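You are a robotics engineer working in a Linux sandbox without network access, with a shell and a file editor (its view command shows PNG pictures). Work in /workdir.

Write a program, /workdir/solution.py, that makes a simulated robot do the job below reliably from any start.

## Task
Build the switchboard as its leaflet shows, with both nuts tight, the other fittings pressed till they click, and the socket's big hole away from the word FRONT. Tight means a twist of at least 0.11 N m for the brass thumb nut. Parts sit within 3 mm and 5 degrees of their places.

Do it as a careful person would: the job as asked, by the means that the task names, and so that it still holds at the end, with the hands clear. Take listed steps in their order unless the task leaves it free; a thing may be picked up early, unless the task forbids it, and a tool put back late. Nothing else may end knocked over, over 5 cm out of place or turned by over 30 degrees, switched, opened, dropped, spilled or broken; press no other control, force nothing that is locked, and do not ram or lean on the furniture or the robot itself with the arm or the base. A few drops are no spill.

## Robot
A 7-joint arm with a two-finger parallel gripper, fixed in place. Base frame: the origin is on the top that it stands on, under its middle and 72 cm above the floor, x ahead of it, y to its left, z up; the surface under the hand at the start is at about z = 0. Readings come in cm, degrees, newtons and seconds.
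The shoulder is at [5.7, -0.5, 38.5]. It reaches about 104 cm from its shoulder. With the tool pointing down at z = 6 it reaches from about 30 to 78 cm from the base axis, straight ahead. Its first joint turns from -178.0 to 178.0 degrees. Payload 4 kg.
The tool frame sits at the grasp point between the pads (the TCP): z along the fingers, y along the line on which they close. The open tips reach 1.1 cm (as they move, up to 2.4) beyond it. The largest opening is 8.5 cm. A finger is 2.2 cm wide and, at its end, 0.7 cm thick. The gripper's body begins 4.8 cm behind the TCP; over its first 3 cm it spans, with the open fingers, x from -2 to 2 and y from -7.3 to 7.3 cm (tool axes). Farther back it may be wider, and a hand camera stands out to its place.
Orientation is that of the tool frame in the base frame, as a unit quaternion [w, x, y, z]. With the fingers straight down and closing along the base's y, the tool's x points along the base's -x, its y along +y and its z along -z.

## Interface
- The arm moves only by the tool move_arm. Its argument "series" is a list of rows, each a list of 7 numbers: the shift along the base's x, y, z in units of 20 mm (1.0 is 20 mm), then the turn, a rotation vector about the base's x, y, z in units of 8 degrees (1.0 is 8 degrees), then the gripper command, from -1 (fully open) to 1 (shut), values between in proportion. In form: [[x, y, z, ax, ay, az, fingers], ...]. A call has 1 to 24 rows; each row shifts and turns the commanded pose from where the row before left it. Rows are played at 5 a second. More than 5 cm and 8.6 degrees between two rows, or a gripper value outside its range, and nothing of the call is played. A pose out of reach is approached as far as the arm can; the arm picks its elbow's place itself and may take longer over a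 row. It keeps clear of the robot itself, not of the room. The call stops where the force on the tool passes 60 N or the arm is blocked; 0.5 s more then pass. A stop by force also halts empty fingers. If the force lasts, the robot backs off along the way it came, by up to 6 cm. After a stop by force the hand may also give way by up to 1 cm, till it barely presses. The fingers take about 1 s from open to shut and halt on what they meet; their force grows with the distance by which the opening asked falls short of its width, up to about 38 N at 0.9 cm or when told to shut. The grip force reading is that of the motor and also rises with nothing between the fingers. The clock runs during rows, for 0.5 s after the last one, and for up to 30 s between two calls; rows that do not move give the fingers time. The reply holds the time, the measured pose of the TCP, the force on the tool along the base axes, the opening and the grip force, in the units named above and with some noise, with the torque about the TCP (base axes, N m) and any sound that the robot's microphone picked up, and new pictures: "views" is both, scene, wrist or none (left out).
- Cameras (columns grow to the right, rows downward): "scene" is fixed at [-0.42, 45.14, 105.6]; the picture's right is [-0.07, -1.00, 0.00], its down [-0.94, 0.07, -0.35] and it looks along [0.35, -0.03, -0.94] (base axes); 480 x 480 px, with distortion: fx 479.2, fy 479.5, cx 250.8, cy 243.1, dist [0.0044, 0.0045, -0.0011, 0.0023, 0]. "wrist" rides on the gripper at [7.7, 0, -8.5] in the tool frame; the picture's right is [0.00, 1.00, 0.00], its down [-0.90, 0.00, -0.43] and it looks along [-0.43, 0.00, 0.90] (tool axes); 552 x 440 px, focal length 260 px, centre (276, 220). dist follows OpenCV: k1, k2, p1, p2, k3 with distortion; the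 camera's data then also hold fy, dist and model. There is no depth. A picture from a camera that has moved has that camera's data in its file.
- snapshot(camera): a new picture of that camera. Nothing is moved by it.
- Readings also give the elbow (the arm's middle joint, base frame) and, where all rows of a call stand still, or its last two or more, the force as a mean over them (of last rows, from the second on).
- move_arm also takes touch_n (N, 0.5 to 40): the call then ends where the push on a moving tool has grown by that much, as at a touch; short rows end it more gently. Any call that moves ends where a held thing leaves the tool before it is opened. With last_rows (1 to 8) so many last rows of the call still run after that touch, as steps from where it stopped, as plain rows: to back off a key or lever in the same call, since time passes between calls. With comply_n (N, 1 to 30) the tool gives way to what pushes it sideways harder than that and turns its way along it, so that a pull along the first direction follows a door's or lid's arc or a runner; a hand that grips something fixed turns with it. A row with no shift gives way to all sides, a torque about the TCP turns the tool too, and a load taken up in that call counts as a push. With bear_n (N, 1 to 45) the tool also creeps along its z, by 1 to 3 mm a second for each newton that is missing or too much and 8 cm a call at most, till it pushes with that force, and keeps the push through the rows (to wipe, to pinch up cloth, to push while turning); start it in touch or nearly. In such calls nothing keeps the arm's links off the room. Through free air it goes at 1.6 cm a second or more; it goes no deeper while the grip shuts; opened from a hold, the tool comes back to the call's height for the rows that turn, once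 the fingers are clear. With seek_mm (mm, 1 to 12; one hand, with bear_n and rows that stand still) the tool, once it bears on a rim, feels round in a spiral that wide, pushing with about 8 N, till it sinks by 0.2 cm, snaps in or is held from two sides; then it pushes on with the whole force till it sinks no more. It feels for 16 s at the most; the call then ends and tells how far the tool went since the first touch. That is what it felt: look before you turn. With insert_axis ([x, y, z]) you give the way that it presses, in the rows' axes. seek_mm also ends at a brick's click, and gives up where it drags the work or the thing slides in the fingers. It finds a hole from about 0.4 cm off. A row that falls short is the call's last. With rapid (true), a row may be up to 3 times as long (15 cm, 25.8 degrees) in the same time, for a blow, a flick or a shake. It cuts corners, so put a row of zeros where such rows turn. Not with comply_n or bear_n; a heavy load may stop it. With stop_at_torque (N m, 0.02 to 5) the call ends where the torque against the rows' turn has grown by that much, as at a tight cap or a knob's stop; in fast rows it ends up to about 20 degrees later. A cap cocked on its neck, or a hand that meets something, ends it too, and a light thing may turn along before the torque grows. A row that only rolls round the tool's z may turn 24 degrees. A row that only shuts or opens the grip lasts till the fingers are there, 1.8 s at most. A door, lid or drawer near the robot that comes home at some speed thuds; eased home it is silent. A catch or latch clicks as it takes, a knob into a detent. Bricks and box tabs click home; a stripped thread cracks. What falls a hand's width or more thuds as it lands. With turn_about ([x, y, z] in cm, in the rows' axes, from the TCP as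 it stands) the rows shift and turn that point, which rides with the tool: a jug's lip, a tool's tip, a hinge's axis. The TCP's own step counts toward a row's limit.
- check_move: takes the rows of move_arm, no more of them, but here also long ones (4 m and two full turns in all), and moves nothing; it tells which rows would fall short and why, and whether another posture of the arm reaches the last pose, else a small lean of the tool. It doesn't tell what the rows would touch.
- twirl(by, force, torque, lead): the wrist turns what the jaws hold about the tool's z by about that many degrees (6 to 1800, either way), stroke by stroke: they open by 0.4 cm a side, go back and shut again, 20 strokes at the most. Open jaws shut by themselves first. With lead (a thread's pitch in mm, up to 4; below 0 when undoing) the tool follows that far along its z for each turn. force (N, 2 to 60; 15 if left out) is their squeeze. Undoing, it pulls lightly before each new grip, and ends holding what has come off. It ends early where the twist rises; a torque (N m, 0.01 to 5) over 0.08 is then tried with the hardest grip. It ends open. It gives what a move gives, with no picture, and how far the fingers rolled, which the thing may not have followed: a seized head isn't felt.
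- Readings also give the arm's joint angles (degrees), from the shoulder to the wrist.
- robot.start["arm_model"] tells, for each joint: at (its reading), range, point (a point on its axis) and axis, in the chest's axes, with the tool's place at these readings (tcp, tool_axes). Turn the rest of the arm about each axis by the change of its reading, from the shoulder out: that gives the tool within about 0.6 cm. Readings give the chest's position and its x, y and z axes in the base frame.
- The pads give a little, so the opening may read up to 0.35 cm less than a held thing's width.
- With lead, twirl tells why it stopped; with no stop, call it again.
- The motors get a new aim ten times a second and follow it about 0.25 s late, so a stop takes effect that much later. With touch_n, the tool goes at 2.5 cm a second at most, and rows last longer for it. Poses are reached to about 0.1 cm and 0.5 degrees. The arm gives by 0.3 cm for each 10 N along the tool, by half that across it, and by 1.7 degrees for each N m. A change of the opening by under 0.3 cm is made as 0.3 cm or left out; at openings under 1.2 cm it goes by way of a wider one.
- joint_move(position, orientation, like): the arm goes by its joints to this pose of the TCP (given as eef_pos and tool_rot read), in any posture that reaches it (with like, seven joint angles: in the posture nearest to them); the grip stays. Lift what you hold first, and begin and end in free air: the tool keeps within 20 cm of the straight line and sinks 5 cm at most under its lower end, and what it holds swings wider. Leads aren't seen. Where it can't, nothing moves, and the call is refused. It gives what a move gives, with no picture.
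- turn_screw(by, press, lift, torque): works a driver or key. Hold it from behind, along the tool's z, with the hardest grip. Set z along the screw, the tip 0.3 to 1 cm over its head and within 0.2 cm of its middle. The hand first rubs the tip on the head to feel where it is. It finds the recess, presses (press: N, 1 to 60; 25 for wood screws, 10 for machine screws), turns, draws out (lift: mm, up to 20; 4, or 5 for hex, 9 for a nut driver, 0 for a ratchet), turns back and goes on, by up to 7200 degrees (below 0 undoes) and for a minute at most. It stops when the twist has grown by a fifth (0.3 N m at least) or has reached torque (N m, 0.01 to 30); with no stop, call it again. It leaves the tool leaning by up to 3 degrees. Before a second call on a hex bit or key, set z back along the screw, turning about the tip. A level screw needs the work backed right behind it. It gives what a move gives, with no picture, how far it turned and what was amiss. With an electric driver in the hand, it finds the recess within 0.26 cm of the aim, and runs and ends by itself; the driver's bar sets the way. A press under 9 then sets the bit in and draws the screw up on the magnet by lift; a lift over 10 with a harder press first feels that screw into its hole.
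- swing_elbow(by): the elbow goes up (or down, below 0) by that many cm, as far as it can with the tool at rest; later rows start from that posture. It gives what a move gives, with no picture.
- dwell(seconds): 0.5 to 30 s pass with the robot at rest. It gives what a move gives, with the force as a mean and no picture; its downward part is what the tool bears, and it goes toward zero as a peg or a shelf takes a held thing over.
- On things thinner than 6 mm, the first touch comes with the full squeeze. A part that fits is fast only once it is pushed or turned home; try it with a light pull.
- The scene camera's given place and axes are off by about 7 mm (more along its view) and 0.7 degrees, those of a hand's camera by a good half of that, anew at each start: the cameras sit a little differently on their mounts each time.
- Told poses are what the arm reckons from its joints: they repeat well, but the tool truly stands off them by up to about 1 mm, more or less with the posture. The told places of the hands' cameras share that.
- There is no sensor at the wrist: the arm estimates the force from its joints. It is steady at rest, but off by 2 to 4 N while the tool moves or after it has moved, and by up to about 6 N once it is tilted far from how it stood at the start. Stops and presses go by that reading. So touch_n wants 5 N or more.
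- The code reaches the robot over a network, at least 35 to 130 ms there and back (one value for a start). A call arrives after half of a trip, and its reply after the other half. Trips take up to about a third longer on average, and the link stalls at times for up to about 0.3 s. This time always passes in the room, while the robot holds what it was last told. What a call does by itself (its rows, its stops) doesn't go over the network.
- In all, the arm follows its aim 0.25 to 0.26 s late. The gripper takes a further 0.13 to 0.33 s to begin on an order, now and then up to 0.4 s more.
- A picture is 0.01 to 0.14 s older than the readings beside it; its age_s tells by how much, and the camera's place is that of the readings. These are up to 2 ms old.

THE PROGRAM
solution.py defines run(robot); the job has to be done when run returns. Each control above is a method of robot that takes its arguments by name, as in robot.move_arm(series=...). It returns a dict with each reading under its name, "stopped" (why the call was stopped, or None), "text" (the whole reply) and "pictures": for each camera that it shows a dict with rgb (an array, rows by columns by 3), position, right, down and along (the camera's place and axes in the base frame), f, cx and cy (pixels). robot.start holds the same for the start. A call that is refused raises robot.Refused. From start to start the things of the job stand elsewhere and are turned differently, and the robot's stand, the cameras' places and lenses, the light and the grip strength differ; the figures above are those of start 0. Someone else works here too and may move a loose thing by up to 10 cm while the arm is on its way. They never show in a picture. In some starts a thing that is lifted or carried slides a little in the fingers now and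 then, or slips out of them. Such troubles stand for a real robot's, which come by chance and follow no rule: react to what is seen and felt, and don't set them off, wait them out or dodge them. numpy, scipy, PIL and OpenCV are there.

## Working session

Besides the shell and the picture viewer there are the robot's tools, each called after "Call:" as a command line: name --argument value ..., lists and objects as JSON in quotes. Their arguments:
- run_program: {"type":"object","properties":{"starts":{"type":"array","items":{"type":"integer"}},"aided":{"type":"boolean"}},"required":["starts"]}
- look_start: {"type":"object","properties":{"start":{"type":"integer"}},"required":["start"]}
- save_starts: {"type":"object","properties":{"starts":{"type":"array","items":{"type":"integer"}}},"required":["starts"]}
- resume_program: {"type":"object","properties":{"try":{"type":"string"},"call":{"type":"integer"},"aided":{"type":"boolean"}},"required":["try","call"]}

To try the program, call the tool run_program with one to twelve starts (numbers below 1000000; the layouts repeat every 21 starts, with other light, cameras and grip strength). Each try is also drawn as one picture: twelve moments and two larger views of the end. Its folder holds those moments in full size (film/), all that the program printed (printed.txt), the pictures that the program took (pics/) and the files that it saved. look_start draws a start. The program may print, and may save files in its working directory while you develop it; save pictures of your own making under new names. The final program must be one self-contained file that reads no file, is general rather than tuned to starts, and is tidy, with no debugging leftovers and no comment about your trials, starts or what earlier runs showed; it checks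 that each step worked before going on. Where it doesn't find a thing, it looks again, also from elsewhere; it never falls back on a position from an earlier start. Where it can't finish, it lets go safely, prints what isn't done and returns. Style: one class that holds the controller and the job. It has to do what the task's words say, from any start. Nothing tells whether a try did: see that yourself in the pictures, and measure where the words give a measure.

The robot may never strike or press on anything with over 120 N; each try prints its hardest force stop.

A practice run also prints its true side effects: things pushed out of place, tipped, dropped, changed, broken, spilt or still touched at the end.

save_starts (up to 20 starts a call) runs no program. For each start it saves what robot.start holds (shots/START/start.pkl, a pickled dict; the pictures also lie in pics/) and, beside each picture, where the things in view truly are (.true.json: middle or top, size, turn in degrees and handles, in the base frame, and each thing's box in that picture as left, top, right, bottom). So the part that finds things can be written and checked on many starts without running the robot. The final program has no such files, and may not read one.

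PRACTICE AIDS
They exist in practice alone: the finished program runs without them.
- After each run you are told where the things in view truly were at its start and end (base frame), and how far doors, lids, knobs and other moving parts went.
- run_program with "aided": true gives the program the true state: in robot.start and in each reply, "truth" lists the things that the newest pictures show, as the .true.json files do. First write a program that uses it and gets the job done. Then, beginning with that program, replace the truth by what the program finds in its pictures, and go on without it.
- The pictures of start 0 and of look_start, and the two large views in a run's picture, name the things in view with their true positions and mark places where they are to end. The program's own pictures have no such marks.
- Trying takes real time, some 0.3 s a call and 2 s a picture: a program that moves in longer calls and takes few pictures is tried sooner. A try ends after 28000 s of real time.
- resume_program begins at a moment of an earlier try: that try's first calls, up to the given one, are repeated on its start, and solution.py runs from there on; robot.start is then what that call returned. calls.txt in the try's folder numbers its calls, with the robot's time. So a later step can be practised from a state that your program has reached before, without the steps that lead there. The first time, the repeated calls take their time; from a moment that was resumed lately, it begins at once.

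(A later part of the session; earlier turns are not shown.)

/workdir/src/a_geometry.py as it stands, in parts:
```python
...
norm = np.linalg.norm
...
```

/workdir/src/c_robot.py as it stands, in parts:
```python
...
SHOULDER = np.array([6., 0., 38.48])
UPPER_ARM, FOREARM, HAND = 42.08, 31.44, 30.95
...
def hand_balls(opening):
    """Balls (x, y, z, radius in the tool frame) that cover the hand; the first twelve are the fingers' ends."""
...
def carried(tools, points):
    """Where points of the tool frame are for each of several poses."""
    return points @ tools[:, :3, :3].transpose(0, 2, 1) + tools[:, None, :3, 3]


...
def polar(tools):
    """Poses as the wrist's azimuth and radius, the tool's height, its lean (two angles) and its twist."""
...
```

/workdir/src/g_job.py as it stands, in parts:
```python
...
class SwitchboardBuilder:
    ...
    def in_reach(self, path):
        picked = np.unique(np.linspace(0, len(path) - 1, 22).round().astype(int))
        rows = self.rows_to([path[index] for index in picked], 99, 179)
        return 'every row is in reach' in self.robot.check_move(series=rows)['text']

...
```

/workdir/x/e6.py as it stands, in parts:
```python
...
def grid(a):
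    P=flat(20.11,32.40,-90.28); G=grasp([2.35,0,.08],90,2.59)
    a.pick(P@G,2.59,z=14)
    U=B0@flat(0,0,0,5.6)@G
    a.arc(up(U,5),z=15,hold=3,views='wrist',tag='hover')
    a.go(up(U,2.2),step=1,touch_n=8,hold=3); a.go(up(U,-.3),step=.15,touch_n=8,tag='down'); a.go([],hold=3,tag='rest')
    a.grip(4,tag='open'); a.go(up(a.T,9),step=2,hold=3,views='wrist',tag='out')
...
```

Call:
run_program --starts '[1,3,7]'

```text
start 1: the program ran to its end; ended at 25 s after 263 calls; force stops 0; side effects: none; picture: runs/020_start1/film.png
truly, at the start (base frame, cm): switchboard base middle [31.2, 30.1, 3.7], turned -88.0 degrees; grid frame middle [18.8, 30.1, 0.4], turned -99.0 degrees; terminal block middle [35.2, 50.9, 0.8], turned -46.0 degrees; brass thumb nut middle [19.1, 47.8, 0.5], turned 103.0 degrees; brass thumb nut middle [13.4, 12.1, 0.5], turned -64.0 degrees; rocker module middle [14.1, 62.2, 1.1], turned 131.0 degrees; rocker module middle [26.2, 50.7, 1.1], turned -45.0 degrees; rocker module middle [23.5, 6.4, 1.1], turned 26.0 degrees; fan regulator module middle [44.6, 68.6, 2.3], turned 3.0 degrees; red indicator module middle [44.3, 10.2, 1.1], turned 114.0 degrees; socket module middle [28.2, 60.4, 1.8], turned -177.0 degrees; black charger module middle [17.1, 71.0, 1.1], turned -7.0 degrees; cover plate middle [40.8, 30.0, 0.7], turned -90.0 degrees; regulator knob middle [31.4, 77.4, 0.8], turned -52.0 degrees
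truly, at the end (base frame, cm): switchboard base middle [31.2, 30.1, 3.7], turned -88.0 degrees; grid frame middle [18.8, 30.1, 0.4], turned -99.0 degrees; terminal block middle [35.2, 50.9, 0.8], turned -46.0 degrees; brass thumb nut middle [19.1, 47.8, 0.5], turned 103.0 degrees; brass thumb nut middle [13.4, 12.1, 0.5], turned -64.0 degrees; rocker module middle [14.1, 62.2, 1.1], turned 131.0 degrees; rocker module middle [26.2, 50.7, 1.1], turned -45.0 degrees; rocker module middle [23.5, 6.4, 1.1], turned 26.0 degrees; fan regulator module middle [44.6, 68.6, 2.3], turned 3.0 degrees; red indicator module middle [44.3, 10.2, 1.1], turned 114.0 degrees; socket module middle [28.2, 60.4, 1.8], turned -177.0 degrees; black charger module middle [17.1, 71.0, 1.1], turned -7.0 degrees; cover plate middle [40.8, 30.0, 0.7], turned -90.0 degrees; regulator knob middle [31.4, 77.4, 0.8], turned -52.0 degrees; ball top middle [38.8, -7.2, 1.6], turned -90.0 degrees; steel thumb nut middle [34.8, -1.5, 0.5], turned -90.0 degrees
[38.0, 28.0, 40.1, 105.8, -22.1, 54.0, 21.7] [22.29, 11.8, 75.49] 6.0
t: 7.2
eef_pos: [47.39, 7.3, 26.03]
tool_rot: [0.001, 0.996, 0.086, 0.002]
ft_force: [0.1, -0.2, 0.0]
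moment: [-0.03, 0.07, 0.02]
grip_width: 3.89
finger_force: 0.1
joint angles: [31.3, 26.2, 30.0, 105.2, -16.1, 52.7, 15.8]
elbow: [22.42, 9.31, 76.11]
out of reach, approached as far as the arm can: row 1
chest position: [0.0, -0.01, 38.47]
chest axes: [[1.0, 0.0, 0.0], [0.0, 1.0, 0.0], [0.0, 0.0, 1.0]]
t: 8.5
eef_pos: [47.39, 7.3, 26.0]
tool_rot: [0.001, 0.996, 0.086, 0.001]
ft_force: [-0.1, 1.5, 0.3]
moment: [-0.3, -0.03, -0.02]
grip_width: 3.89
finger_force: 0.0
joint angles: [21.7, 24.9, 16.4, 104.8, -8.6, 51.4, 8.5]
elbow: [22.8, 6.09, 76.6]
out of reach, approached as far as the arm can: row 1
chest position: [0.0, -0.01, 38.47]
chest axes: [[1.0, 0.0, 0.0], [0.0, 1.0, 0.0], [0.0, 0.0, 1.0]]

start 3: the program ran to its end; ended at 25 s after 263 calls; force stops 0; side effects: none; picture: runs/020_start3/film.png
truly, at the start (base frame, cm): switchboard base middle [30.2, 28.1, 3.7], turned -90.0 degrees; grid frame middle [18.2, 28.4, 0.4], turned -85.0 degrees; terminal block middle [28.8, 75.6, 0.8], turned -150.0 degrees; brass thumb nut middle [32.0, 47.3, 0.5], turned 43.0 degrees; brass thumb nut middle [18.0, 9.3, 0.5], turned -58.0 degrees; rocker module middle [13.4, 69.2, 1.1], turned 38.0 degrees; rocker module middle [15.4, 48.8, 1.1], turned 73.0 degrees; rocker module middle [30.3, 5.5, 1.1], turned -99.0 degrees; fan regulator module middle [22.1, 60.5, 2.3], turned -80.0 degrees; red indicator module middle [37.0, 8.0, 1.1], turned -84.0 degrees; socket module middle [36.5, 60.2, 1.8], turned -97.0 degrees; black charger module middle [31.6, 52.9, 1.1], turned 81.0 degrees; cover plate middle [40.5, 32.4, 0.7], turned -90.0 degrees; regulator knob middle [29.7, 66.1, 0.8], turned -108.0 degrees; switchboard leaflet middle [55.6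, 38.7, 13.3], turned -92.0 degrees
truly, at the end (base frame, cm): switchboard base middle [30.2, 28.1, 3.7], turned -90.0 degrees; grid frame middle [18.2, 28.4, 0.4], turned -85.0 degrees; terminal block middle [28.8, 75.6, 0.8], turned -150.0 degrees; brass thumb nut middle [32.0, 47.3, 0.5], turned 43.0 degrees; brass thumb nut middle [18.0, 9.3, 0.5], turned -58.0 degrees; rocker module middle [13.4, 69.2, 1.1], turned 38.0 degrees; rocker module middle [15.4, 48.8, 1.1], turned 73.0 degrees; rocker module middle [30.3, 5.5, 1.1], turned -99.0 degrees; fan regulator module middle [22.1, 60.5, 2.3], turned -80.0 degrees; red indicator module middle [37.0, 8.0, 1.1], turned -84.0 degrees; socket module middle [36.5, 60.2, 1.8], turned -97.0 degrees; black charger module middle [31.6, 52.9, 1.1], turned 81.0 degrees; cover plate middle [40.5, 32.4, 0.7], turned -90.0 degrees; regulator knob middle [29.7, 66.1, 0.8], turned -108.0 degrees; ball top middle [38.8, -7.2, 1.6], turned -90.0 degrees; steel thumb nut middle [34.8, -1.5, 0.5], turned -90.0 degrees
[36.0, 27.7, 37.6, 105.4, -20.9, 54.0, 20.9] [22.48, 11.2, 75.59] 6.0
t: 7.2
eef_pos: [47.41, 7.28, 25.94]
tool_rot: [-0.002, 0.996, 0.088, 0.001]
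ft_force: [-0.9, -0.2, 0.7]
moment: [-0.14, -0.36, 0.15]
grip_width: 3.81
finger_force: 0.1
joint angles: [30.0, 26.1, 28.5, 105.2, -15.6, 52.5, 15.7]
elbow: [22.59, 8.89, 76.12]
out of reach, approached as far as the arm can: row 1
chest position: [0.01, -0.01, 38.48]
chest axes: [[1.0, 0.0, 0.0], [0.0, 1.0, 0.0], [0.0, 0.0, 1.0]]
t: 8.6
eef_pos: [47.4, 7.28, 25.92]
tool_rot: [-0.002, 0.996, 0.088, 0.001]
ft_force: [-1.4, -1.3, -0.2]
moment: [0.06, -0.53, 0.11]
grip_width: 3.81
finger_force: 0.1
joint angles: [17.7, 24.7, 11.1, 104.7, -6.2, 51.1, 6.4]
elbow: [22.98, 4.9, 76.7]
out of reach, approached as far as the arm can: row 1
chest position: [0.01, -0.01, 38.48]
chest axes: [[1.0, 0.0, 0.0], [0.0, 1.0, 0.0], [0.0, 0.0, 1.0]]

start 7: the program ran to its end; ended at 38 s after 264 calls; force stops 0; side effects: none; picture: runs/020_start7/film.png
truly, at the start (base frame, cm): switchboard base middle [30.2, -25.7, 3.7], turned 178.0 degrees; grid frame middle [31.2, -15.5, 0.4], turned 179.0 degrees; terminal block middle [68.6, -38.9, 0.8], turned 50.0 degrees; brass thumb nut middle [57.1, -21.8, 0.5], turned 88.0 degrees; brass thumb nut middle [9.8, -15.5, 0.5], turned 153.0 degrees; rocker module middle [29.8, -2.5, 1.1], turned -25.0 degrees; rocker module middle [51.5, -28.5, 1.1], turned -122.0 degrees; rocker module middle [10.8, -36.4, 1.1], turned -156.0 degrees; fan regulator module middle [72.3, -15.2, 2.3], turned -52.0 degrees; red indicator module middle [4.6, -25.5, 1.1], turned -132.0 degrees; socket module middle [60.5, -11.0, 1.8], turned 62.0 degrees; black charger module middle [59.6, -36.3, 1.1], turned -173.0 degrees; cover plate middle [29.5, -36.9, 0.7], turned -177.0 degrees; regulator knob middle [62.9, -24.6, 0.8], turned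 -153.0 degrees; switchboard leaflet middle [39.3, -52.1, 13.3], turned -180.0 degrees
truly, at the end (base frame, cm): switchboard base middle [30.2, -25.7, 3.7], turned 178.0 degrees; grid frame middle [31.2, -15.5, 0.4], turned 179.0 degrees; terminal block middle [68.6, -38.9, 0.8], turned 50.0 degrees; brass thumb nut middle [57.1, -21.8, 0.5], turned 88.0 degrees; brass thumb nut middle [9.8, -15.5, 0.5], turned 153.0 degrees; rocker module middle [29.8, -2.5, 1.1], turned -25.0 degrees; rocker module middle [51.5, -28.5, 1.1], turned -122.0 degrees; rocker module middle [10.8, -36.4, 1.1], turned -156.0 degrees; fan regulator module middle [72.3, -15.2, 2.3], turned -52.0 degrees; red indicator module middle [4.6, -25.5, 1.1], turned -132.0 degrees; socket module middle [60.5, -11.0, 1.8], turned 62.0 degrees; black charger module middle [59.6, -36.3, 1.1], turned -173.0 degrees; cover plate middle [29.5, -36.9, 0.7], turned -177.0 degrees; regulator knob middle [62.9, -24.6, 0.8], turned -153.0 degrees
[-16.9, 30.6, -39.3, 103.4, 23.6, 54.5, -22.5] [25.9, -6.8, 74.91] 6.8
t: 8.5
eef_pos: [47.38, 7.38, 25.94]
tool_rot: [0.002, 0.996, 0.086, 0.0]
ft_force: [0.2, -1.7, 0.8]
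moment: [0.28, -0.06, 0.01]
grip_width: 3.88
finger_force: 0.0
joint angles: [-1.6, 25.9, -16.2, 103.8, 9.2, 51.5, -9.0]
elbow: [24.21, -1.09, 76.39]
out of reach, approached as far as the arm can: row 1
chest position: [-0.0, -0.01, 38.46]
chest axes: [[1.0, 0.0, 0.0], [0.0, 1.0, 0.0], [0.0, 0.0, 1.0]]
t: 9.4
eef_pos: [47.39, 7.37, 25.92]
tool_rot: [0.002, 0.996, 0.086, 0.0]
ft_force: [0.1, -1.6, 0.7]
moment: [0.25, -0.07, 0.01]
grip_width: 3.88
finger_force: 0.1
joint angles: [-1.6, 25.9, -16.3, 103.8, 9.3, 51.5, -9.0]
elbow: [24.21, -1.09, 76.39]
out of reach, approached as far as the arm can: row 1
chest position: [-0.0, -0.01, 38.46]
chest axes: [[1.0, 0.0, 0.0], [0.0, 1.0, 0.0], [0.0, 0.0, 1.0]]
```

```bash
cd /workdir && cat > body.py <<'EOF'
from kin import *
import re,collections
import matplotlib; matplotlib.use('Agg'); import matplotlib.pyplot as plt
fig,ax=plt.subplots(3,3,figsize=(15,12))
for j,st in enumerate((1,3,7)):
    D=pickle.load(open(f'runs/020_start{st}/map.pkl','rb'))
    print(st,collections.Counter(re.sub(r'[\d.]+','#',t.split('(',1)[-1])[:70] for G,R,t,q in D).most_common(6))
    for G,R,t,q in D:
        ok='every row' in t; body='robot\'s body' in t
        w=G[:3,3]-HAND*G[:3,2]; c='g' if ok else 'r' if body else 'b'
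        ax[j,0].plot(G[0,3],G[1,3],c+'.'); ax[j,0].plot([G[0,3],G[0,3]-3*G[0,2]],[G[1,3],G[1,3]-3*G[1,2]],c,lw=.5)
        ax[j,1].plot(norm((w-SHOULDER)[:2]),w[2],c+'.')
        ax[j,2].plot(norm((G[:3,3]-SHOULDER)[:2]),np.degrees(np.arccos(-G[2,2])),c+'.')
    ax[j,0].set_aspect('equal'); ax[j,0].grid()
plt.tight_layout(); plt.savefig('v/body.png',dpi=70)
EOF
python3 body.py
```

```text
Traceback (most recent call last):
  File "/workdir/body.py", line 3, in <module>
    import matplotlib; matplotlib.use('Agg'); import matplotlib.pyplot as plt
    ^^^^^^^^^^^^^^^^^
ModuleNotFoundError: No module named 'matplotlib'
```

```bash
cd /workdir && cat > body.py <<'EOF'
from kin import *
import re,collections
im=np.full((1050,1200,3),255,np.uint8)
def P(j,i,x,y,xr,yr): return (int(400*i+20+360*(x-xr[0])/(xr[1]-xr[0])),int(350*j+330-310*(y-yr[0])/(yr[1]-yr[0])))
RNG=[((-26,26),(0,44.8)),((15,55),(15,36)),((10,25),(0,65))]
for j,st in enumerate((1,3,7)):
    D=pickle.load(open(f'runs/020_start{st}/map.pkl','rb'))
    print(st,collections.Counter(re.sub(r'[\d.]+','#',t.split('(',1)[-1])[:70] for G,R,t,q in D).most_common(6))
    for i,(xr,yr) in enumerate(RNG):
        for x in range(-100,100,5):
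            if xr[0]<=x<=xr[1]: cv2.line(im,P(j,i,x,yr[0],xr,yr),P(j,i,x,yr[1],xr,yr),(220,)*3); cv2.putText(im,str(x),P(j,i,x,yr[0],xr,yr),0,.35,0)
            if yr[0]<=x<=yr[1]: cv2.line(im,P(j,i,xr[0],x,xr,yr),P(j,i,xr[1],x,xr,yr),(220,)*3); cv2.putText(im,str(x),P(j,i,xr[0],x,xr,yr),0,.35,0)
    for G,R,t,q in D:
        ok='every row' in t; body='robot\'s body' in t
        w=G[:3,3]-HAND*G[:3,2]; c=(0,160,0) if ok else (0,0,255) if body else (255,0,0)
        cv2.circle(im,P(j,0,G[1,3],G[0,3],*RNG[0]),2,c,-1); cv2.line(im,P(j,0,G[1,3],G[0,3],*RNG[0]),P(j,0,G[1,3]-3*G[1,2],G[0,3]-3*G[0,2],*RNG[0]),c)
        cv2.circle(im,P(j,1,norm((w-SHOULDER)[:2]),w[2],*RNG[1]),2,c,-1)
        cv2.circle(im,P(j,2,norm((G[:3,3]-SHOULDER)[:2]),np.degrees(np.arccos(-G[2,2])),*RNG[2]),2,c,-1)
cv2.imwrite('v/body.png',im)
EOF
python3 body.py
```

```text
1 [('every row is in reach', 200), ("row #: the arm would meet the robot's body; short by # cm and # degree", 60)]
3 [('every row is in reach', 206), ("row #: the arm would meet the robot's body; short by # cm and # degree", 54)]
7 [('every row is in reach', 204), ("row #: the arm would meet the robot's body; short by # cm and # degree", 56)]
```

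View /workdir/v/body.png

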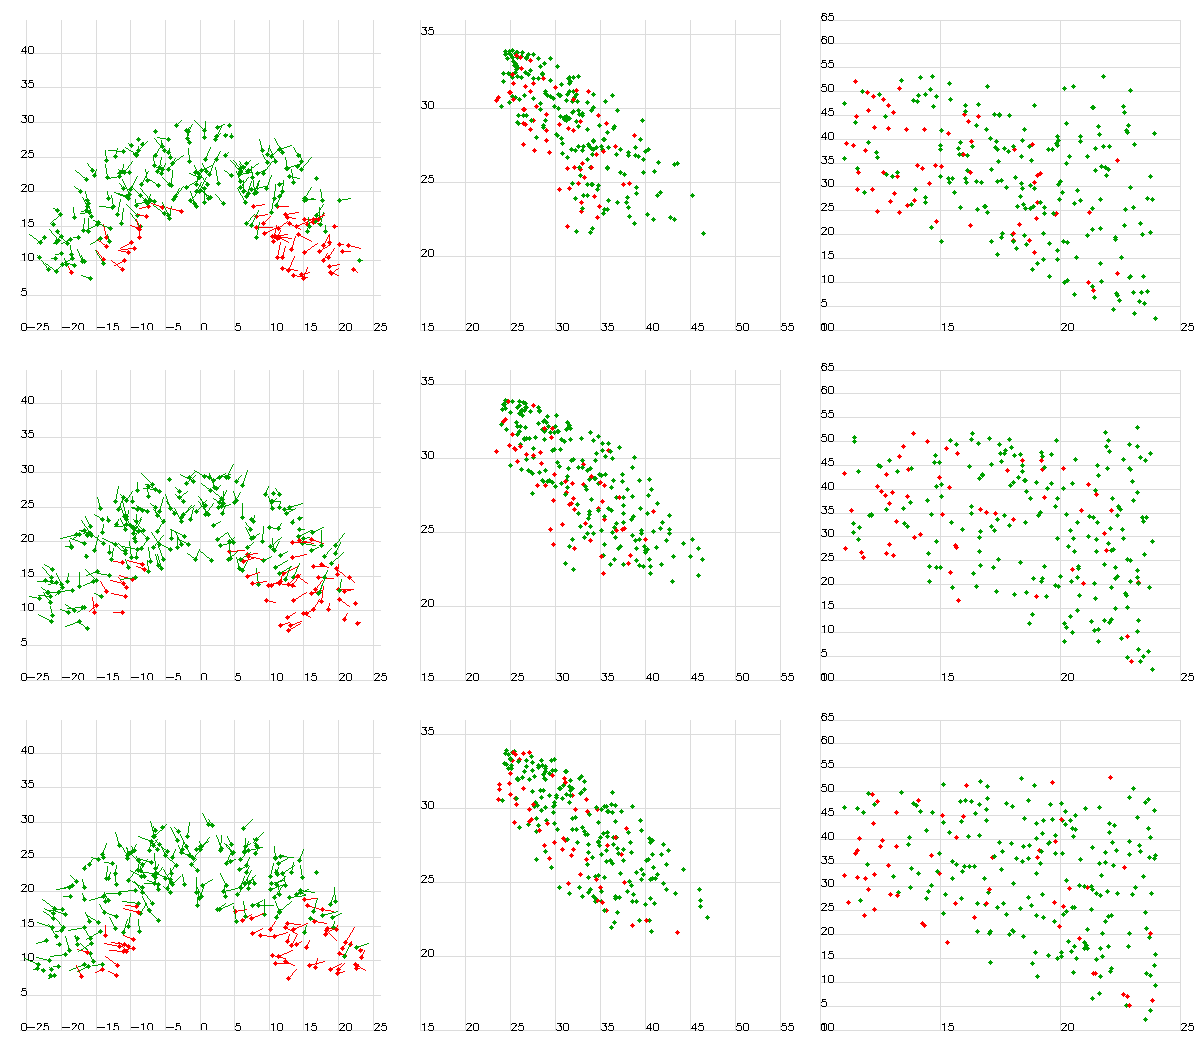

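```bash
cd /workdir && cat > body2.py <<'EOF'
from kin import *
from scipy.optimize import differential_evolution
import re
D=[d for st in (1,3,7) for d in pickle.load(open(f'runs/020_start{st}/map.pkl','rb'))]
G=np.array([d[0] for d in D]); bad=np.array(['every row' not in d[2] for d in D])
B=hand_balls(3.85); Pn=carried(G,B[:,:3])
def room(p,Pn=Pn):
    lo=np.array([-20,p[1],p[3]]); hi=np.array([p[0],p[2],p[4]])
    d=np.maximum(lo-Pn,Pn-hi); return (norm(np.maximum(d,0),axis=2)+np.minimum(d.max(2),0)-B[:,3]).min(1)-p[5]
def loss(p): return np.log1p(np.exp(np.clip(room(p)*np.where(bad,1,-1)*3,-30,30))).mean()
r=differential_evolution(loss,[(5,16),(-16,-5),(10,26),(-5,6),(3,16),(0,6)],seed=1,maxiter=60,popsize=12); print(r.x,r.fun,((room(r.x)<0)!=bad).sum(),bad.sum())
m=room(r.x)
for i in np.flatnonzero((m<0)!=bad)[:25]: print(G[i,:3,3],polar(G[i:i+1])[0,1:].round(),bad[i],f'{m[i]:.1f}',D[i][2][:20],re.findall(r'short by [\d.]+',D[i][2]))
print('near nut')
for i in np.flatnonzero(norm(G[:,:2,3]-[13.4,12.1],axis=1)<2.2): print(G[i,:3,3],G[i,:3,2],polar(G[i:i+1])[0,5].round(),bad[i],f'{m[i]:.1f}',D[i][2][:32],re.findall(r'short by [\d.]+',D[i][2]))
EOF
python3 body2.py; ls runs/008_start1/pics | head -20
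```

```text
[ 11.21 -11.83  20.18   6.     8.61   1.13] 0.05765061768375557 17 170
[17.8  -7.39  3.  ] [23.  3. 15. 23. 57.] True 1.5 would fall short: ro ['short by 0.9']
[18.8  15.34  3.  ] [ 33.   3. -10.  25.  21.] False -0.1 every row is in reac []
[16.65 12.36  3.  ] [ 35.   3. -10.  38. -76.] True 1.5 would fall short: ro ['short by 0.4']
[ 14.61 -12.9    3.  ] [ 32.   3.   3.  32. -95.] False -0.1 every row is in reac []
[15.99 17.1   3.  ] [32.  3.  3. 24. -6.] True 0.1 would fall short: ro ['short by 0.5']
[  8.29 -18.59   3.  ] [ 25.   3. -12.  14.  40.] True 0.4 would fall short: ro ['short by 0.6']
[ 13.23 -14.43   3.  ] [  29.    3.   16.   29. -119.] False -0.1 every row is in reac []
[  9.64 -13.91   3.  ] [ 35.   3. -13.  48.  16.] False -0.2 every row is in reac []
[13.74  8.42  3.  ] [  32.    3.   15.   49. -107.] False -0.4 every row is in reac []
[14.85 -9.37  3.  ] [32.  3. 15. 44. 71.] False -0.1 every row is in reac []
[16.63 -8.3   3.  ] [ 35.   3.  11.  48. -13.] True 0.1 would fall short: ro ['short by 1.3']
[12.49 17.18  3.  ] [ 37.   3.  18.  44. -22.] False -0.2 every row is in reac []
[14.98  6.87  3.  ] [ 28.   3.  -8.  35. -77.] True 0.5 would fall short: ro ['short by 1.8']
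[12.65 17.3   3.  ] [ 36.   3.  17.  38. -24.] False -0.3 every row is in reac []
[ 11.14 -16.26   3.  ] [32.  3. -0. 29. 91.] True 0.2 would fall short: ro ['short by 0.5']
[17.   -8.85  3.  ] [ 35.   3.  12.  47. -14.] True 0.3 would fall short: ro ['short by 0.7']
[  7.71 -17.1    3.  ] [ 31.   3. -17.  32.  28.] True 0.1 would fall short: ro ['short by 1.4']
near nut
[13.54 10.43  3.  ] [-0.07 -0.73 -0.68] 11.0 True -3.7 would fall short: row 19, 20, 21 ['short by 7.2']
[14.62 11.35  3.  ] [-0.38 -0.41 -0.83] -92.0 True -0.3 would fall short: row 17 (row 17 ['short by 1.1']
[13.28 11.14  3.  ] [-0.39 -0.15 -0.91] 72.0 True -2.5 would fall short: row 20, 21 (ro ['short by 3.3']
[11.61 13.2   3.  ] [-0.63 -0.22 -0.74] -19.0 True -1.5 would fall short: row 15 (row 15 ['short by 2.5']
[15.35 12.98  3.  ] [ 0.3  -0.52 -0.8 ] 30.0 True -2.8 would fall short: row 19, 20, 21 ['short by 5.4']
[13.31 11.54  3.  ] [ 0.2  -0.39 -0.9 ] 30.0 True -2.5 would fall short: row 19, 20, 21 ['short by 4.1']
[12.83 10.65  3.  ] [-0.73 -0.13 -0.67] -106.0 True -1.1 would fall short: row 20, 21 (ro ['short by 0.5']
[13.78 14.2   3.  ] [ 0.32 -0.61 -0.72] 24.0 True -4.0 would fall short: row 19, 20, 21 ['short by 6.6']
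[13.57 10.97  3.  ] [ 0.13 -0.76 -0.64] -74.0 True -3.7 would fall short: row 18, 19, 20 ['short by 1.9']
[14.87 13.57  3.  ] [-0.64 -0.28 -0.71] -14.0 False 1.4 every row is in reach []
[14.18 11.57  3.  ] [-0.48 -0.17 -0.86] -107.0 True -1.2 would fall short: row 18 (row 18 ['short by 2.9']
[15.33 12.1   3.  ] [-0.37 -0.65 -0.66] 3.0 True -0.6 would fall short: row 21 (row 21 ['short by 2.1']
[13.82 12.8   3.  ] [-0.5  -0.45 -0.74] -97.0 True -0.6 would fall short: row 17 (row 17 ['short by 1.5']
[13.71 13.34  3.  ] [-0.51 -0.4  -0.76] 81.0 True -0.9 would fall short: row 21 (row 21 ['short by 2.1']
[13.61 10.4   3.  ] [-0.23 -0.42 -0.88] 3.0 True -2.5 would fall short: row 16, 17, 18 ['short by 2.0']
[13.9  11.42  3.  ] [ 0.15 -0.77 -0.62] 106.0 True -3.6 would fall short: row 18, 19, 20 ['short by 1.7']
[15.39 11.5   3.  ] [-0.33 -0.56 -0.76] -86.0 False 0.9 every row is in reach []
[13.72  9.93  3.  ] [-0.15 -0.62 -0.77] 9.0 True -3.0 would fall short: row 18, 19, 20 ['short by 4.2']
[14.59 12.36  3.  ] [-0.61 -0.23 -0.76] -105.0 False 0.1 every row is in reach []
[13.56 10.8   3.  ] [-0.18 -0.6  -0.78] -82.0 True -0.8 would fall short: row 20 (row 20 ['short by 2.8']
[12.41 13.89  3.  ] [-0.14 -0.28 -0.95] -2.0 True -2.6 would fall short: row 16, 17, 18 ['short by 3.5']
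[12.25 13.27  3.  ] [-0.54 -0.26 -0.8 ] 73.0 True -2.6 would fall short: row 20, 21 (ro ['short by 3.6']
[14.49 13.54  3.  ] [-0.28 -0.65 -0.71] 4.0 True -2.4 would fall short: row 20, 21 (ro ['short by 3.6']
[12.73 12.59  3.  ] [-0.37 -0.09 -0.92] -26.0 True -1.1 would fall short: row 14 (row 14 ['short by 2.6']
[15.37 12.58  3.  ] [ 0.05 -0.65 -0.76] -72.0 True -1.1 would fall short: row 21 (row 21 ['short by 2.7']
[14.8  12.29  3.  ] [ 0.34 -0.62 -0.71] 26.0 True -4.0 would fall short: row 19, 20, 21 ['short by 6.9']
000_scene.json
000_scene.png
000_wrist.json
000_wrist.png
002_wrist.json
002_wrist.png
004_wrist.json
004_wrist.png
005_wrist.json
005_wrist.png
007_wrist.json
007_wrist.png
008_wrist.json
008_wrist.png
009_wrist.json
009_wrist.png
011_wrist.json
011_wrist.png
012_wrist.json
012_wrist.png
```

```bash
cd /workdir && python3 - <<'EOF'
import pickle
for st in (0,1,7,12):
    L=pickle.load(open(f'/workdir/runs/019_start{st}/calls.pkl','rb'))
    for i,(n,k,o) in enumerate(L):
        if n=='twirl':
            p=L[i-1][2]; print(st,i,p['t'],o['t'],p['joint angles'][4:],o['joint angles'][4:],p['eef_pos'][2],o['eef_pos'][2],o['grip_width'],[l for l in o['text'].split('\n') if 'roll' in l or 'stopp' in l or 'heard' in l])
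EOF
grep -v "^    " runs/019_start7/trace.txt | sed "s/stopped in row \([0-9]*\): the force on the tool changed.*/T\1/" | sed -n '/rocker/,$p' | cut -c1-220 | head -75
```

```text
0 61 142.5 206.1 [49.5, 51.4, -69.3] [-41.9, 48.2, -170.2] 9.41 9.19 2.97 ['fingers rolled: 890.0']
0 62 206.1 278.7 [-41.9, 48.2, -170.2] [-44.6, 48.7, -168.4] 9.19 9.01 2.97 ['fingers rolled: 900.0']
0 63 278.7 327.1 [-44.6, 48.7, -168.4] [-1.3, 38.3, -45.3] 9.01 8.86 2.97 ['fingers rolled: 373.0', 'stopped: the twist at the wrist rose to the torque asked for']
0 92 375.8 440.0 [5.7, 12.4, -17.7] [-68.6, 31.8, -163.3] 9.62 9.36 2.97 ['fingers rolled: 940.0']
0 93 440.0 512.2 [-68.6, 31.8, -163.3] [-70.1, 30.7, -162.3] 9.36 9.17 2.97 ['fingers rolled: 900.0']
0 94 512.2 552.6 [-70.1, 30.7, -162.3] [-59.7, 21.7, -109.2] 9.17 9.03 2.97 ['fingers rolled: 336.0', 'stopped: the twist at the wrist rose to the torque asked for']
1 58 123.3 186.2 [-22.4, 36.3, -8.3] [-50.3, 46.4, -166.5] 9.62 9.38 2.95 ['fingers rolled: 900.0']
1 59 186.2 258.0 [-50.3, 46.4, -166.5] [-49.6, 46.3, -167.5] 9.38 9.14 2.95 ['fingers rolled: 900.0']
1 60 258.0 306.8 [-49.6, 46.3, -167.5] [-3.9, 32.5, -46.4] 9.14 9.04 2.95 ['fingers rolled: 373.0', 'stopped: the twist at the wrist rose to the torque asked for']
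7 68 142.3 206.3 [58.4, 47.1, -45.8] [-57.7, 46.8, -156.2] 9.45 9.29 2.96 ['fingers rolled: 930.0']
7 69 206.3 278.1 [-57.7, 46.8, -156.2] [-62.5, 50.7, -162.4] 9.29 9.2 2.96 ['fingers rolled: 910.0']
7 70 278.1 318.0 [-62.5, 50.7, -162.4] [-52.5, 41.2, -104.8] 9.2 9.15 2.96 ['fingers rolled: 335.0', 'stopped: the twist at the wrist rose to the torque asked for']
7 87 345.3 407.7 [-56.1, 6.7, -30.7] [-85.2, 28.0, -150.6] 9.44 9.32 2.96 ['fingers rolled: 870.0']
7 88 407.7 479.6 [-85.2, 28.0, -150.6] [-86.2, 28.4, -150.5] 9.32 9.12 2.96 ['fingers rolled: 900.0']
7 89 479.6 531.0 [-86.2, 28.4, -150.5] [-86.0, 23.4, 21.3] 9.12 9.09 2.96 ['fingers rolled: 412.0', 'stopped: the twist at the wrist rose to the torque asked for']
12 70 152.7 217.1 [-27.5, 7.0, 25.3] [-76.9, 25.6, -153.6] 9.52 9.31 2.96 ['fingers rolled: 950.0']
12 71 217.1 289.8 [-76.9, 25.6, -153.6] [-77.0, 21.8, -154.0] 9.31 9.16 2.96 ['fingers rolled: 900.0']
12 72 289.8 329.8 [-77.0, 21.8, -154.0] [-69.0, 11.5, -90.4] 9.16 9.06 2.96 ['fingers rolled: 335.0', 'stopped: the twist at the wrist rose to the torque asked for']
12 93 365.9 430.5 [-17.9, 1.1, 8.7] [-84.2, 22.2, -153.9] 9.46 9.22 3.16 ['fingers rolled: 950.0']
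12 94 430.5 502.9 [-84.2, 22.2, -153.9] [-84.8, 22.5, -153.3] 9.22 9.02 3.16 ['fingers rolled: 900.0']
12 95 502.9 544.1 [-84.8, 22.5, -153.3] [-84.4, 21.7, -96.2] 9.02 8.95 2.96 ['fingers rolled: 336.0', 'stopped: the twist at the wrist rose to the torque asked for']
===== ('rocker', -9.4) t=533.6
#92 t534 plan_grasp() -> grasp[-67.  35.   3. -16.  -0.  91.] fin0 p-16 sk0 w4.5 c124 
#95 t541 travel() -> None P[ 13.92 -34.88   9.48][-16.   1.  88.] q[-48  43  22 126   3  14  85]
#95 t541 recognise() -> rocker[ 10.9  -36.35   1.13] y24.1 up0.05 ag0.75 tr1.33 
#95 t541 plan_grasp() -> grasp[-67.  35.   3. -16.  -0.  91.] fin0 p-16 sk0 w4.5 c119 
  #97 move_ {'touch_n': 10} z2.73 F[-2.3, 0.6, 1.9] w6.04 
#99 t548 take() -> True w4.49 [-2.82 -0.    2.61] rot[54.17 -0.   -0.  ]
#99 t548 plan_set_down(-9.4) -> P[43.94 -7.48  3.51][ 70. -13.  79.] 
#102 t556 travel() -> None P[43.95 -7.37  5.94][ 70. -14.  79.] q[-109  113  -44  133   29  -20  105]
  #103 move_ {'touch_n': 7} z3.69 F[-0.6, -4.7, 1.7] w4.49 T7
#105 t562 plan_grasp() -> grasp[-10.  40.   5.   0.  -0.  30.] fin1 p0 sk0 w4.5 c4 
#108 t569 travel() -> None P[45.17 -7.07 11.64][ 0.  0. 30.] q[ -7  39   5 116  -8  26  38]
#108 t569 recognise() -> rocker[45.53 -6.84  1.91] y-160.1 up1.00 ag0.80 tr1.38 
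#108 t569 plan_grasp() -> grasp[-10.  40.   5.  -0.   0.  30.] fin1 p0 sk0 w4.5 c1 
  #110 move_ {'touch_n': 10} z4.67 F[-2.5, -0.6, 1.1] w6.09 
#112 t576 take() -> True w4.49 [ 0.23 -0.    4.66] rot[-0.  0. -0.]
#114 t580 travel() -> None P[ 39.48 -25.96  14.24][-0.  0. 36.] q[-31  38  10 110 -11  33  47]
#114 t580 measure_hold(pic) -> True [ 0.18 -0.02  4.81] rot[-0.79 -0.04 -0.  ] rocker[ 39.63 -25.94  11.34] y178.3 up1.00 ag0.80 tr1.38
#114 t580 follow_assembly([1]) -> True base[ 30.33 -25.64   3.7 ] y177.7 up1.00 ag0.66 tr0.98 grid[ 30.36 -25.68   6.  ] y178.1 up1.00 ag0.81 tr1.41
#116 t583 settle(P[ 39.64 -26.02  11.56][-0.  1. 36.]) -> None err[ 0.03 -0.06  0.05][0.06 0.01 0.28]
  #117 move_ {'touch_n': 7} z8.99 F[-3.0, -1.7, 2.3] w4.49 T11
#117 t586 insert() -> True left[-0.07 -0.01 -0.02]
  #118 move_ {'touch_n': 20} z8.85 F[-4.7, -2.4, 1.0] w4.49 heard: snap | T8
#119 t589 push(20, 1.277610751360464) -> P[ 39.54 -26.01   8.85][-0.  1. 36.] 
#121 t592 press_home() -> True 
#121 t592 complete(rocker, -9.4) -> None 
===== ('rocker', -7.050000000000001) t=592.1
#121 t592 plan_grasp() -> grasp[-13.  57.   3. -31.  11.  71.] fin0 p-33 sk0 w4.5 c117 
#123 t597 travel() -> None P[ 54.67 -23.67   8.48][-31.  12.  68.] q[-2 63 14 76 22 56 54]
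#123 t597 recognise() -> rocker[ 51.62 -28.45   1.13] y58.2 up0.05 ag0.70 tr1.30 
#123 t597 plan_grasp() -> grasp[-13.  57.   3. -31.  11.  71.] fin0 p-33 sk0 w4.5 c116 
  #125 move_ {'touch_n': 10} z2.59 F[-1.7, 0.6, 3.5] w6.09 
#127 t604 take() -> True w4.49 [-2.25 -0.    3.4 ] rot[46.35  0.   -0.  ]
#127 t604 plan_set_down(-7.050000000000001) -> P[38.71 -9.98  3.82][ 53.  12. 103.] 
  #129 move_ {} z16.37 F[-0.6, 0.3, 1.7] w2.75 stopped in row 7: the held thing left the tool; the commanded pose is now the measured one
!! #129 t606 travel: the rocker slipped out of the fingers
  #130 move_ {'touch_n': 25} z21.99 F[-0.1, 0.0, 0.2] w0.0 
#130 t609 plan_grasp() -> grasp[-7. 26.  3.  1.  3. 72.] fin0 p0 sk0 w3.7 c204 
#132 t615 travel() -> None P[30.37 -2.71  9.61][ 1.  3. 72.] q[ -9  37  -2 142   4   4  69]
#132 t615 recognise() -> rocker[30.04 -2.5   1.13] y154.3 up0.05 ag0.75 tr1.32 
#132 t615 plan_grasp() -> grasp[-7. 26.  3.  1.  3. 72.] fin0 p0 sk0 w3.7 c203 
  #134 move_ {'touch_n': 10} z2.54 F[-0.7, -0.9, 2.5] w5.24 
#136 t621 take() -> True w3.88 [-0.03  1.85  1.44] rot[ -0.  -57.3   0. ]
#136 t621 plan_set_down(-7.050000000000001) -> P[35.07 -7.87  2.56][ 2.  2. 47.] 
#138 t624 travel() -> None P[35.04 -7.87  4.96][ 2.  2. 47.] q[-19  47  -2 132  -7   3  55]
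  #139 move_ {'touch_n': 7} z2.56 F[-1.6, -2.2, 4.6] w3.88 T7
#141 t629 plan_grasp() -> grasp[ 23.  25.   3. -33.   3.  85.] fin0 p-33 sk-12 w4.5 c131 
#143 t634 travel() -> None P[33.04 -2.46  8.48][-32.   8.  76.] q[ 60  58  40 143  16  -3  58]
#143 t634 recognise() -> rocker[35.08 -7.78  1.13] y119.7 up0.05 ag0.69 tr1.29 
#143 t634 plan_grasp() -> grasp[ 23.  25.   3. -33.   3.  85.] fin0 p-33 sk-12 w4.5 c129 
  #145 move_ {'touch_n': 10} z2.58 F[-1.4, 0.7, 1.5] w6.83 
#147 t641 take() -> True w4.67 [-2.22  0.    3.33] rot[46.35  0.   -0.  ]
#147 t641 plan_set_down(-7.050000000000001) -> P[38.75 -9.95  3.75][ 53.  12. 102.] 
#149 t647 travel() -> None P[ 38.8  -10.03   6.24][ 53.  11. 102.] q[-99  85 -47 129  42   3  77]
  #150 move_ {'touch_n': 7} z4.16 F[0.6, -4.0, 1.3] w4.67 T7
#152 t652 plan_grasp() -> grasp[-15.  35.   5.   0.  -0.  55.] fin1 p0 sk0 w4.5 c4 
#154 t658 travel() -> None P[39.63 -9.25 11.56][ 0. -0. 56.] q[-30  38 -19 125  33  22  24]
#154 t658 recognise() -> rocker[40.15 -9.44  1.91] y40.1 up1.00 ag0.74 tr1.33 
#154 t658 plan_grasp() -> grasp[-16.  35.   5.  -0.   0.  56.] fin1 p0 sk0 w4.5 c2 
  #156 move_ {'touch_n': 10} z4.62 F[-1.0, -0.6, 1.6] w6.12 
#158 t665 take() -> True w4.49 [ 0.31 -0.    4.63] rot[-0.  0. -0.]
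#160 t669 travel() -> None P[ 37.09 -25.95  14.15][ 0. -0. 38.] q[-51  38 -15 114  17  31  22]
#160 t669 measure_hold(pic) -> True [ 0.27 -0.03  4.81] rot[-0.46  0.01 -0.  ] rocker[ 37.36 -25.93  11.25] y178.2 up1.00 ag0.74 tr1.33
#160 t669 follow_assembly([1]) -> True base[ 30.36 -25.64   3.7 ] y177.7 up1.00 ag0.68 tr0.98 grid[ 30.37 -25.66   6.  ] y178.2 up1.00 ag0.81 tr1.41
#162 t672 settle(P[ 37.18 -25.9   11.56][-0.  0. 38.]) -> None err[ 0.02 -0.03 -0.02][-0.11  0.11  0.06]
  #163 move_ {'touch_n': 7} z8.95 F[-2.3, -1.3, 7.1] w4.49 
#163 t675 insert() -> True left[-0.02 -0.04 -0.06]
  #164 move_ {'touch_n': 20} z8.84 F[-0.9, -1.6, 5.0] w4.49 heard: snap | T8
#165 t678 push(20, 1.240512748819753) -> P[ 37.08 -25.91   8.84][ 0.  0. 38.] 
#167 t681 press_home() -> True 
#167 t681 complete(rocker, -7.050000000000001) -> None 
===== ('rocker', -4.7) t=680.9
#167 t681 plan_grasp() -> grasp[ -28.   22.    3.  -45.   22. -116.] fin0 p50 sk-12 w4.5 c143 
  #168 check would fall short: row 21, 22 (row 21: the arm would meet the robot's body; short by 0.8 cm and 0.0 degrees; another posture of the arm reaches the last pose)
  #170 joint {} z35.97 F[-1.4, -1.4, 0.2] w6.89 
```

```bash
cd /workdir && ls runs/020_start1 runs/020_start1/film | head -30; python3 - <<'EOF'
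import pickle,glob,numpy as np
for st in range(21):
    S=pickle.load(open(f'/workdir/shots/{st}/start.pkl','rb')); print(st,np.round(S['pictures']['scene']['position']),S['eef_pos'],np.round(S['joint angles']))
EOF
```

```text
runs/020_start1:
calls.txt
film
film.png
map.pkl
pics
printed.txt
solution.py

runs/020_start1/film:
00_0s.png
01_0s.png
02_6s.png
03_6s.png
04_11s.png
05_11s.png
06_16s.png
07_16s.png
08_21s.png
09_21s.png
10_25s.png
11_25s.png
0 [ -0.  45. 106.] [54.3, 2.99, 27.58] [-30.  45. -61.  89.  41.  70. 143.]
1 [  4.  54. 104.] [14.79, 43.57, 33.64] [74. 22. -7. 92.  3. 66. 99.]
2 [ -1.  38. 103.] [40.0, 34.06, 30.81] [ 39.  29.  -9.  88.   5.  64. 131.]
3 [-15.  31.  99.] [17.28, 39.4, 31.45] [ 68.  20.  -8. 101.   3.  60. 103.]
4 [ -9.  74. 133.] [19.5, 49.13, 27.5] [ 73.  34.  -3.  85.   2.  61. 104.]
5 [-14.  58. 102.] [45.64, 29.52, 27.48] [ 26.  33. -16.  88.  10.  60. 135.]
6 [-14.  41. 100.] [39.76, 37.04, 33.83] [ 47.  29.  -1.  80.   0.  71. 132.]
7 [-40.  -3.  53.] [44.77, -31.17, 26.18] [ -31.   33.   13.   89.   -8.   58. -134.]
8 [-15.  82.  86.] [21.94, 36.27, 25.33] [ 62.  23.  -6. 109.   3.  48. 111.]
9 [ -1.  27. 106.] [32.67, 29.84, 27.77] [ 41.  21.  -9. 106.   4.  53. 128.]
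10 [ -1.  54. 102.] [40.65, 13.69, 26.11] [ -9.  25. -41. 112.  21.  51. 137.]
11 [-14.  51. 140.] [26.53, 43.42, 25.54] [ 59.  32.  -9.  93.   6.  56. 111.]
12 [-15. -11. 137.] [49.31, 22.95, 34.22] [  9.  31. -31.  82.  16.  72. 139.]
13 [  4.  35. 105.] [48.78, 22.8, 34.31] [  8.  30. -32.  82.  16.  72. 138.]
14 [-21.  44. 140.] [-6.58, 45.46, 33.41] [ 98.  26. -12.  87.   6.  68.  70.]
15 [ -1.  76. 104.] [1.62, 45.94, 32.04] [91. 25. -7. 90.  3. 64. 82.]
16 [-0. 25. 99.] [47.89, 29.28, 24.9] [ 25.  37. -17.  86.  12.  58. 136.]
17 [ 15.   7. 102.] [53.64, -4.58, 30.69] [  27.   35.   53.   90.  -29.   70. -148.]
18 [ -2.  70. 105.] [4.12, 46.41, 31.36] [88. 26. -7. 90.  3. 64. 85.]
19 [  5.  68. 104.] [-1.92, 50.53, 28.02] [94. 34. -8. 84.  5. 62. 77.]
20 [  3.  45. 104.] [4.77, 43.95, 29.17] [85. 25. -9. 98.  5. 58. 84.]
```

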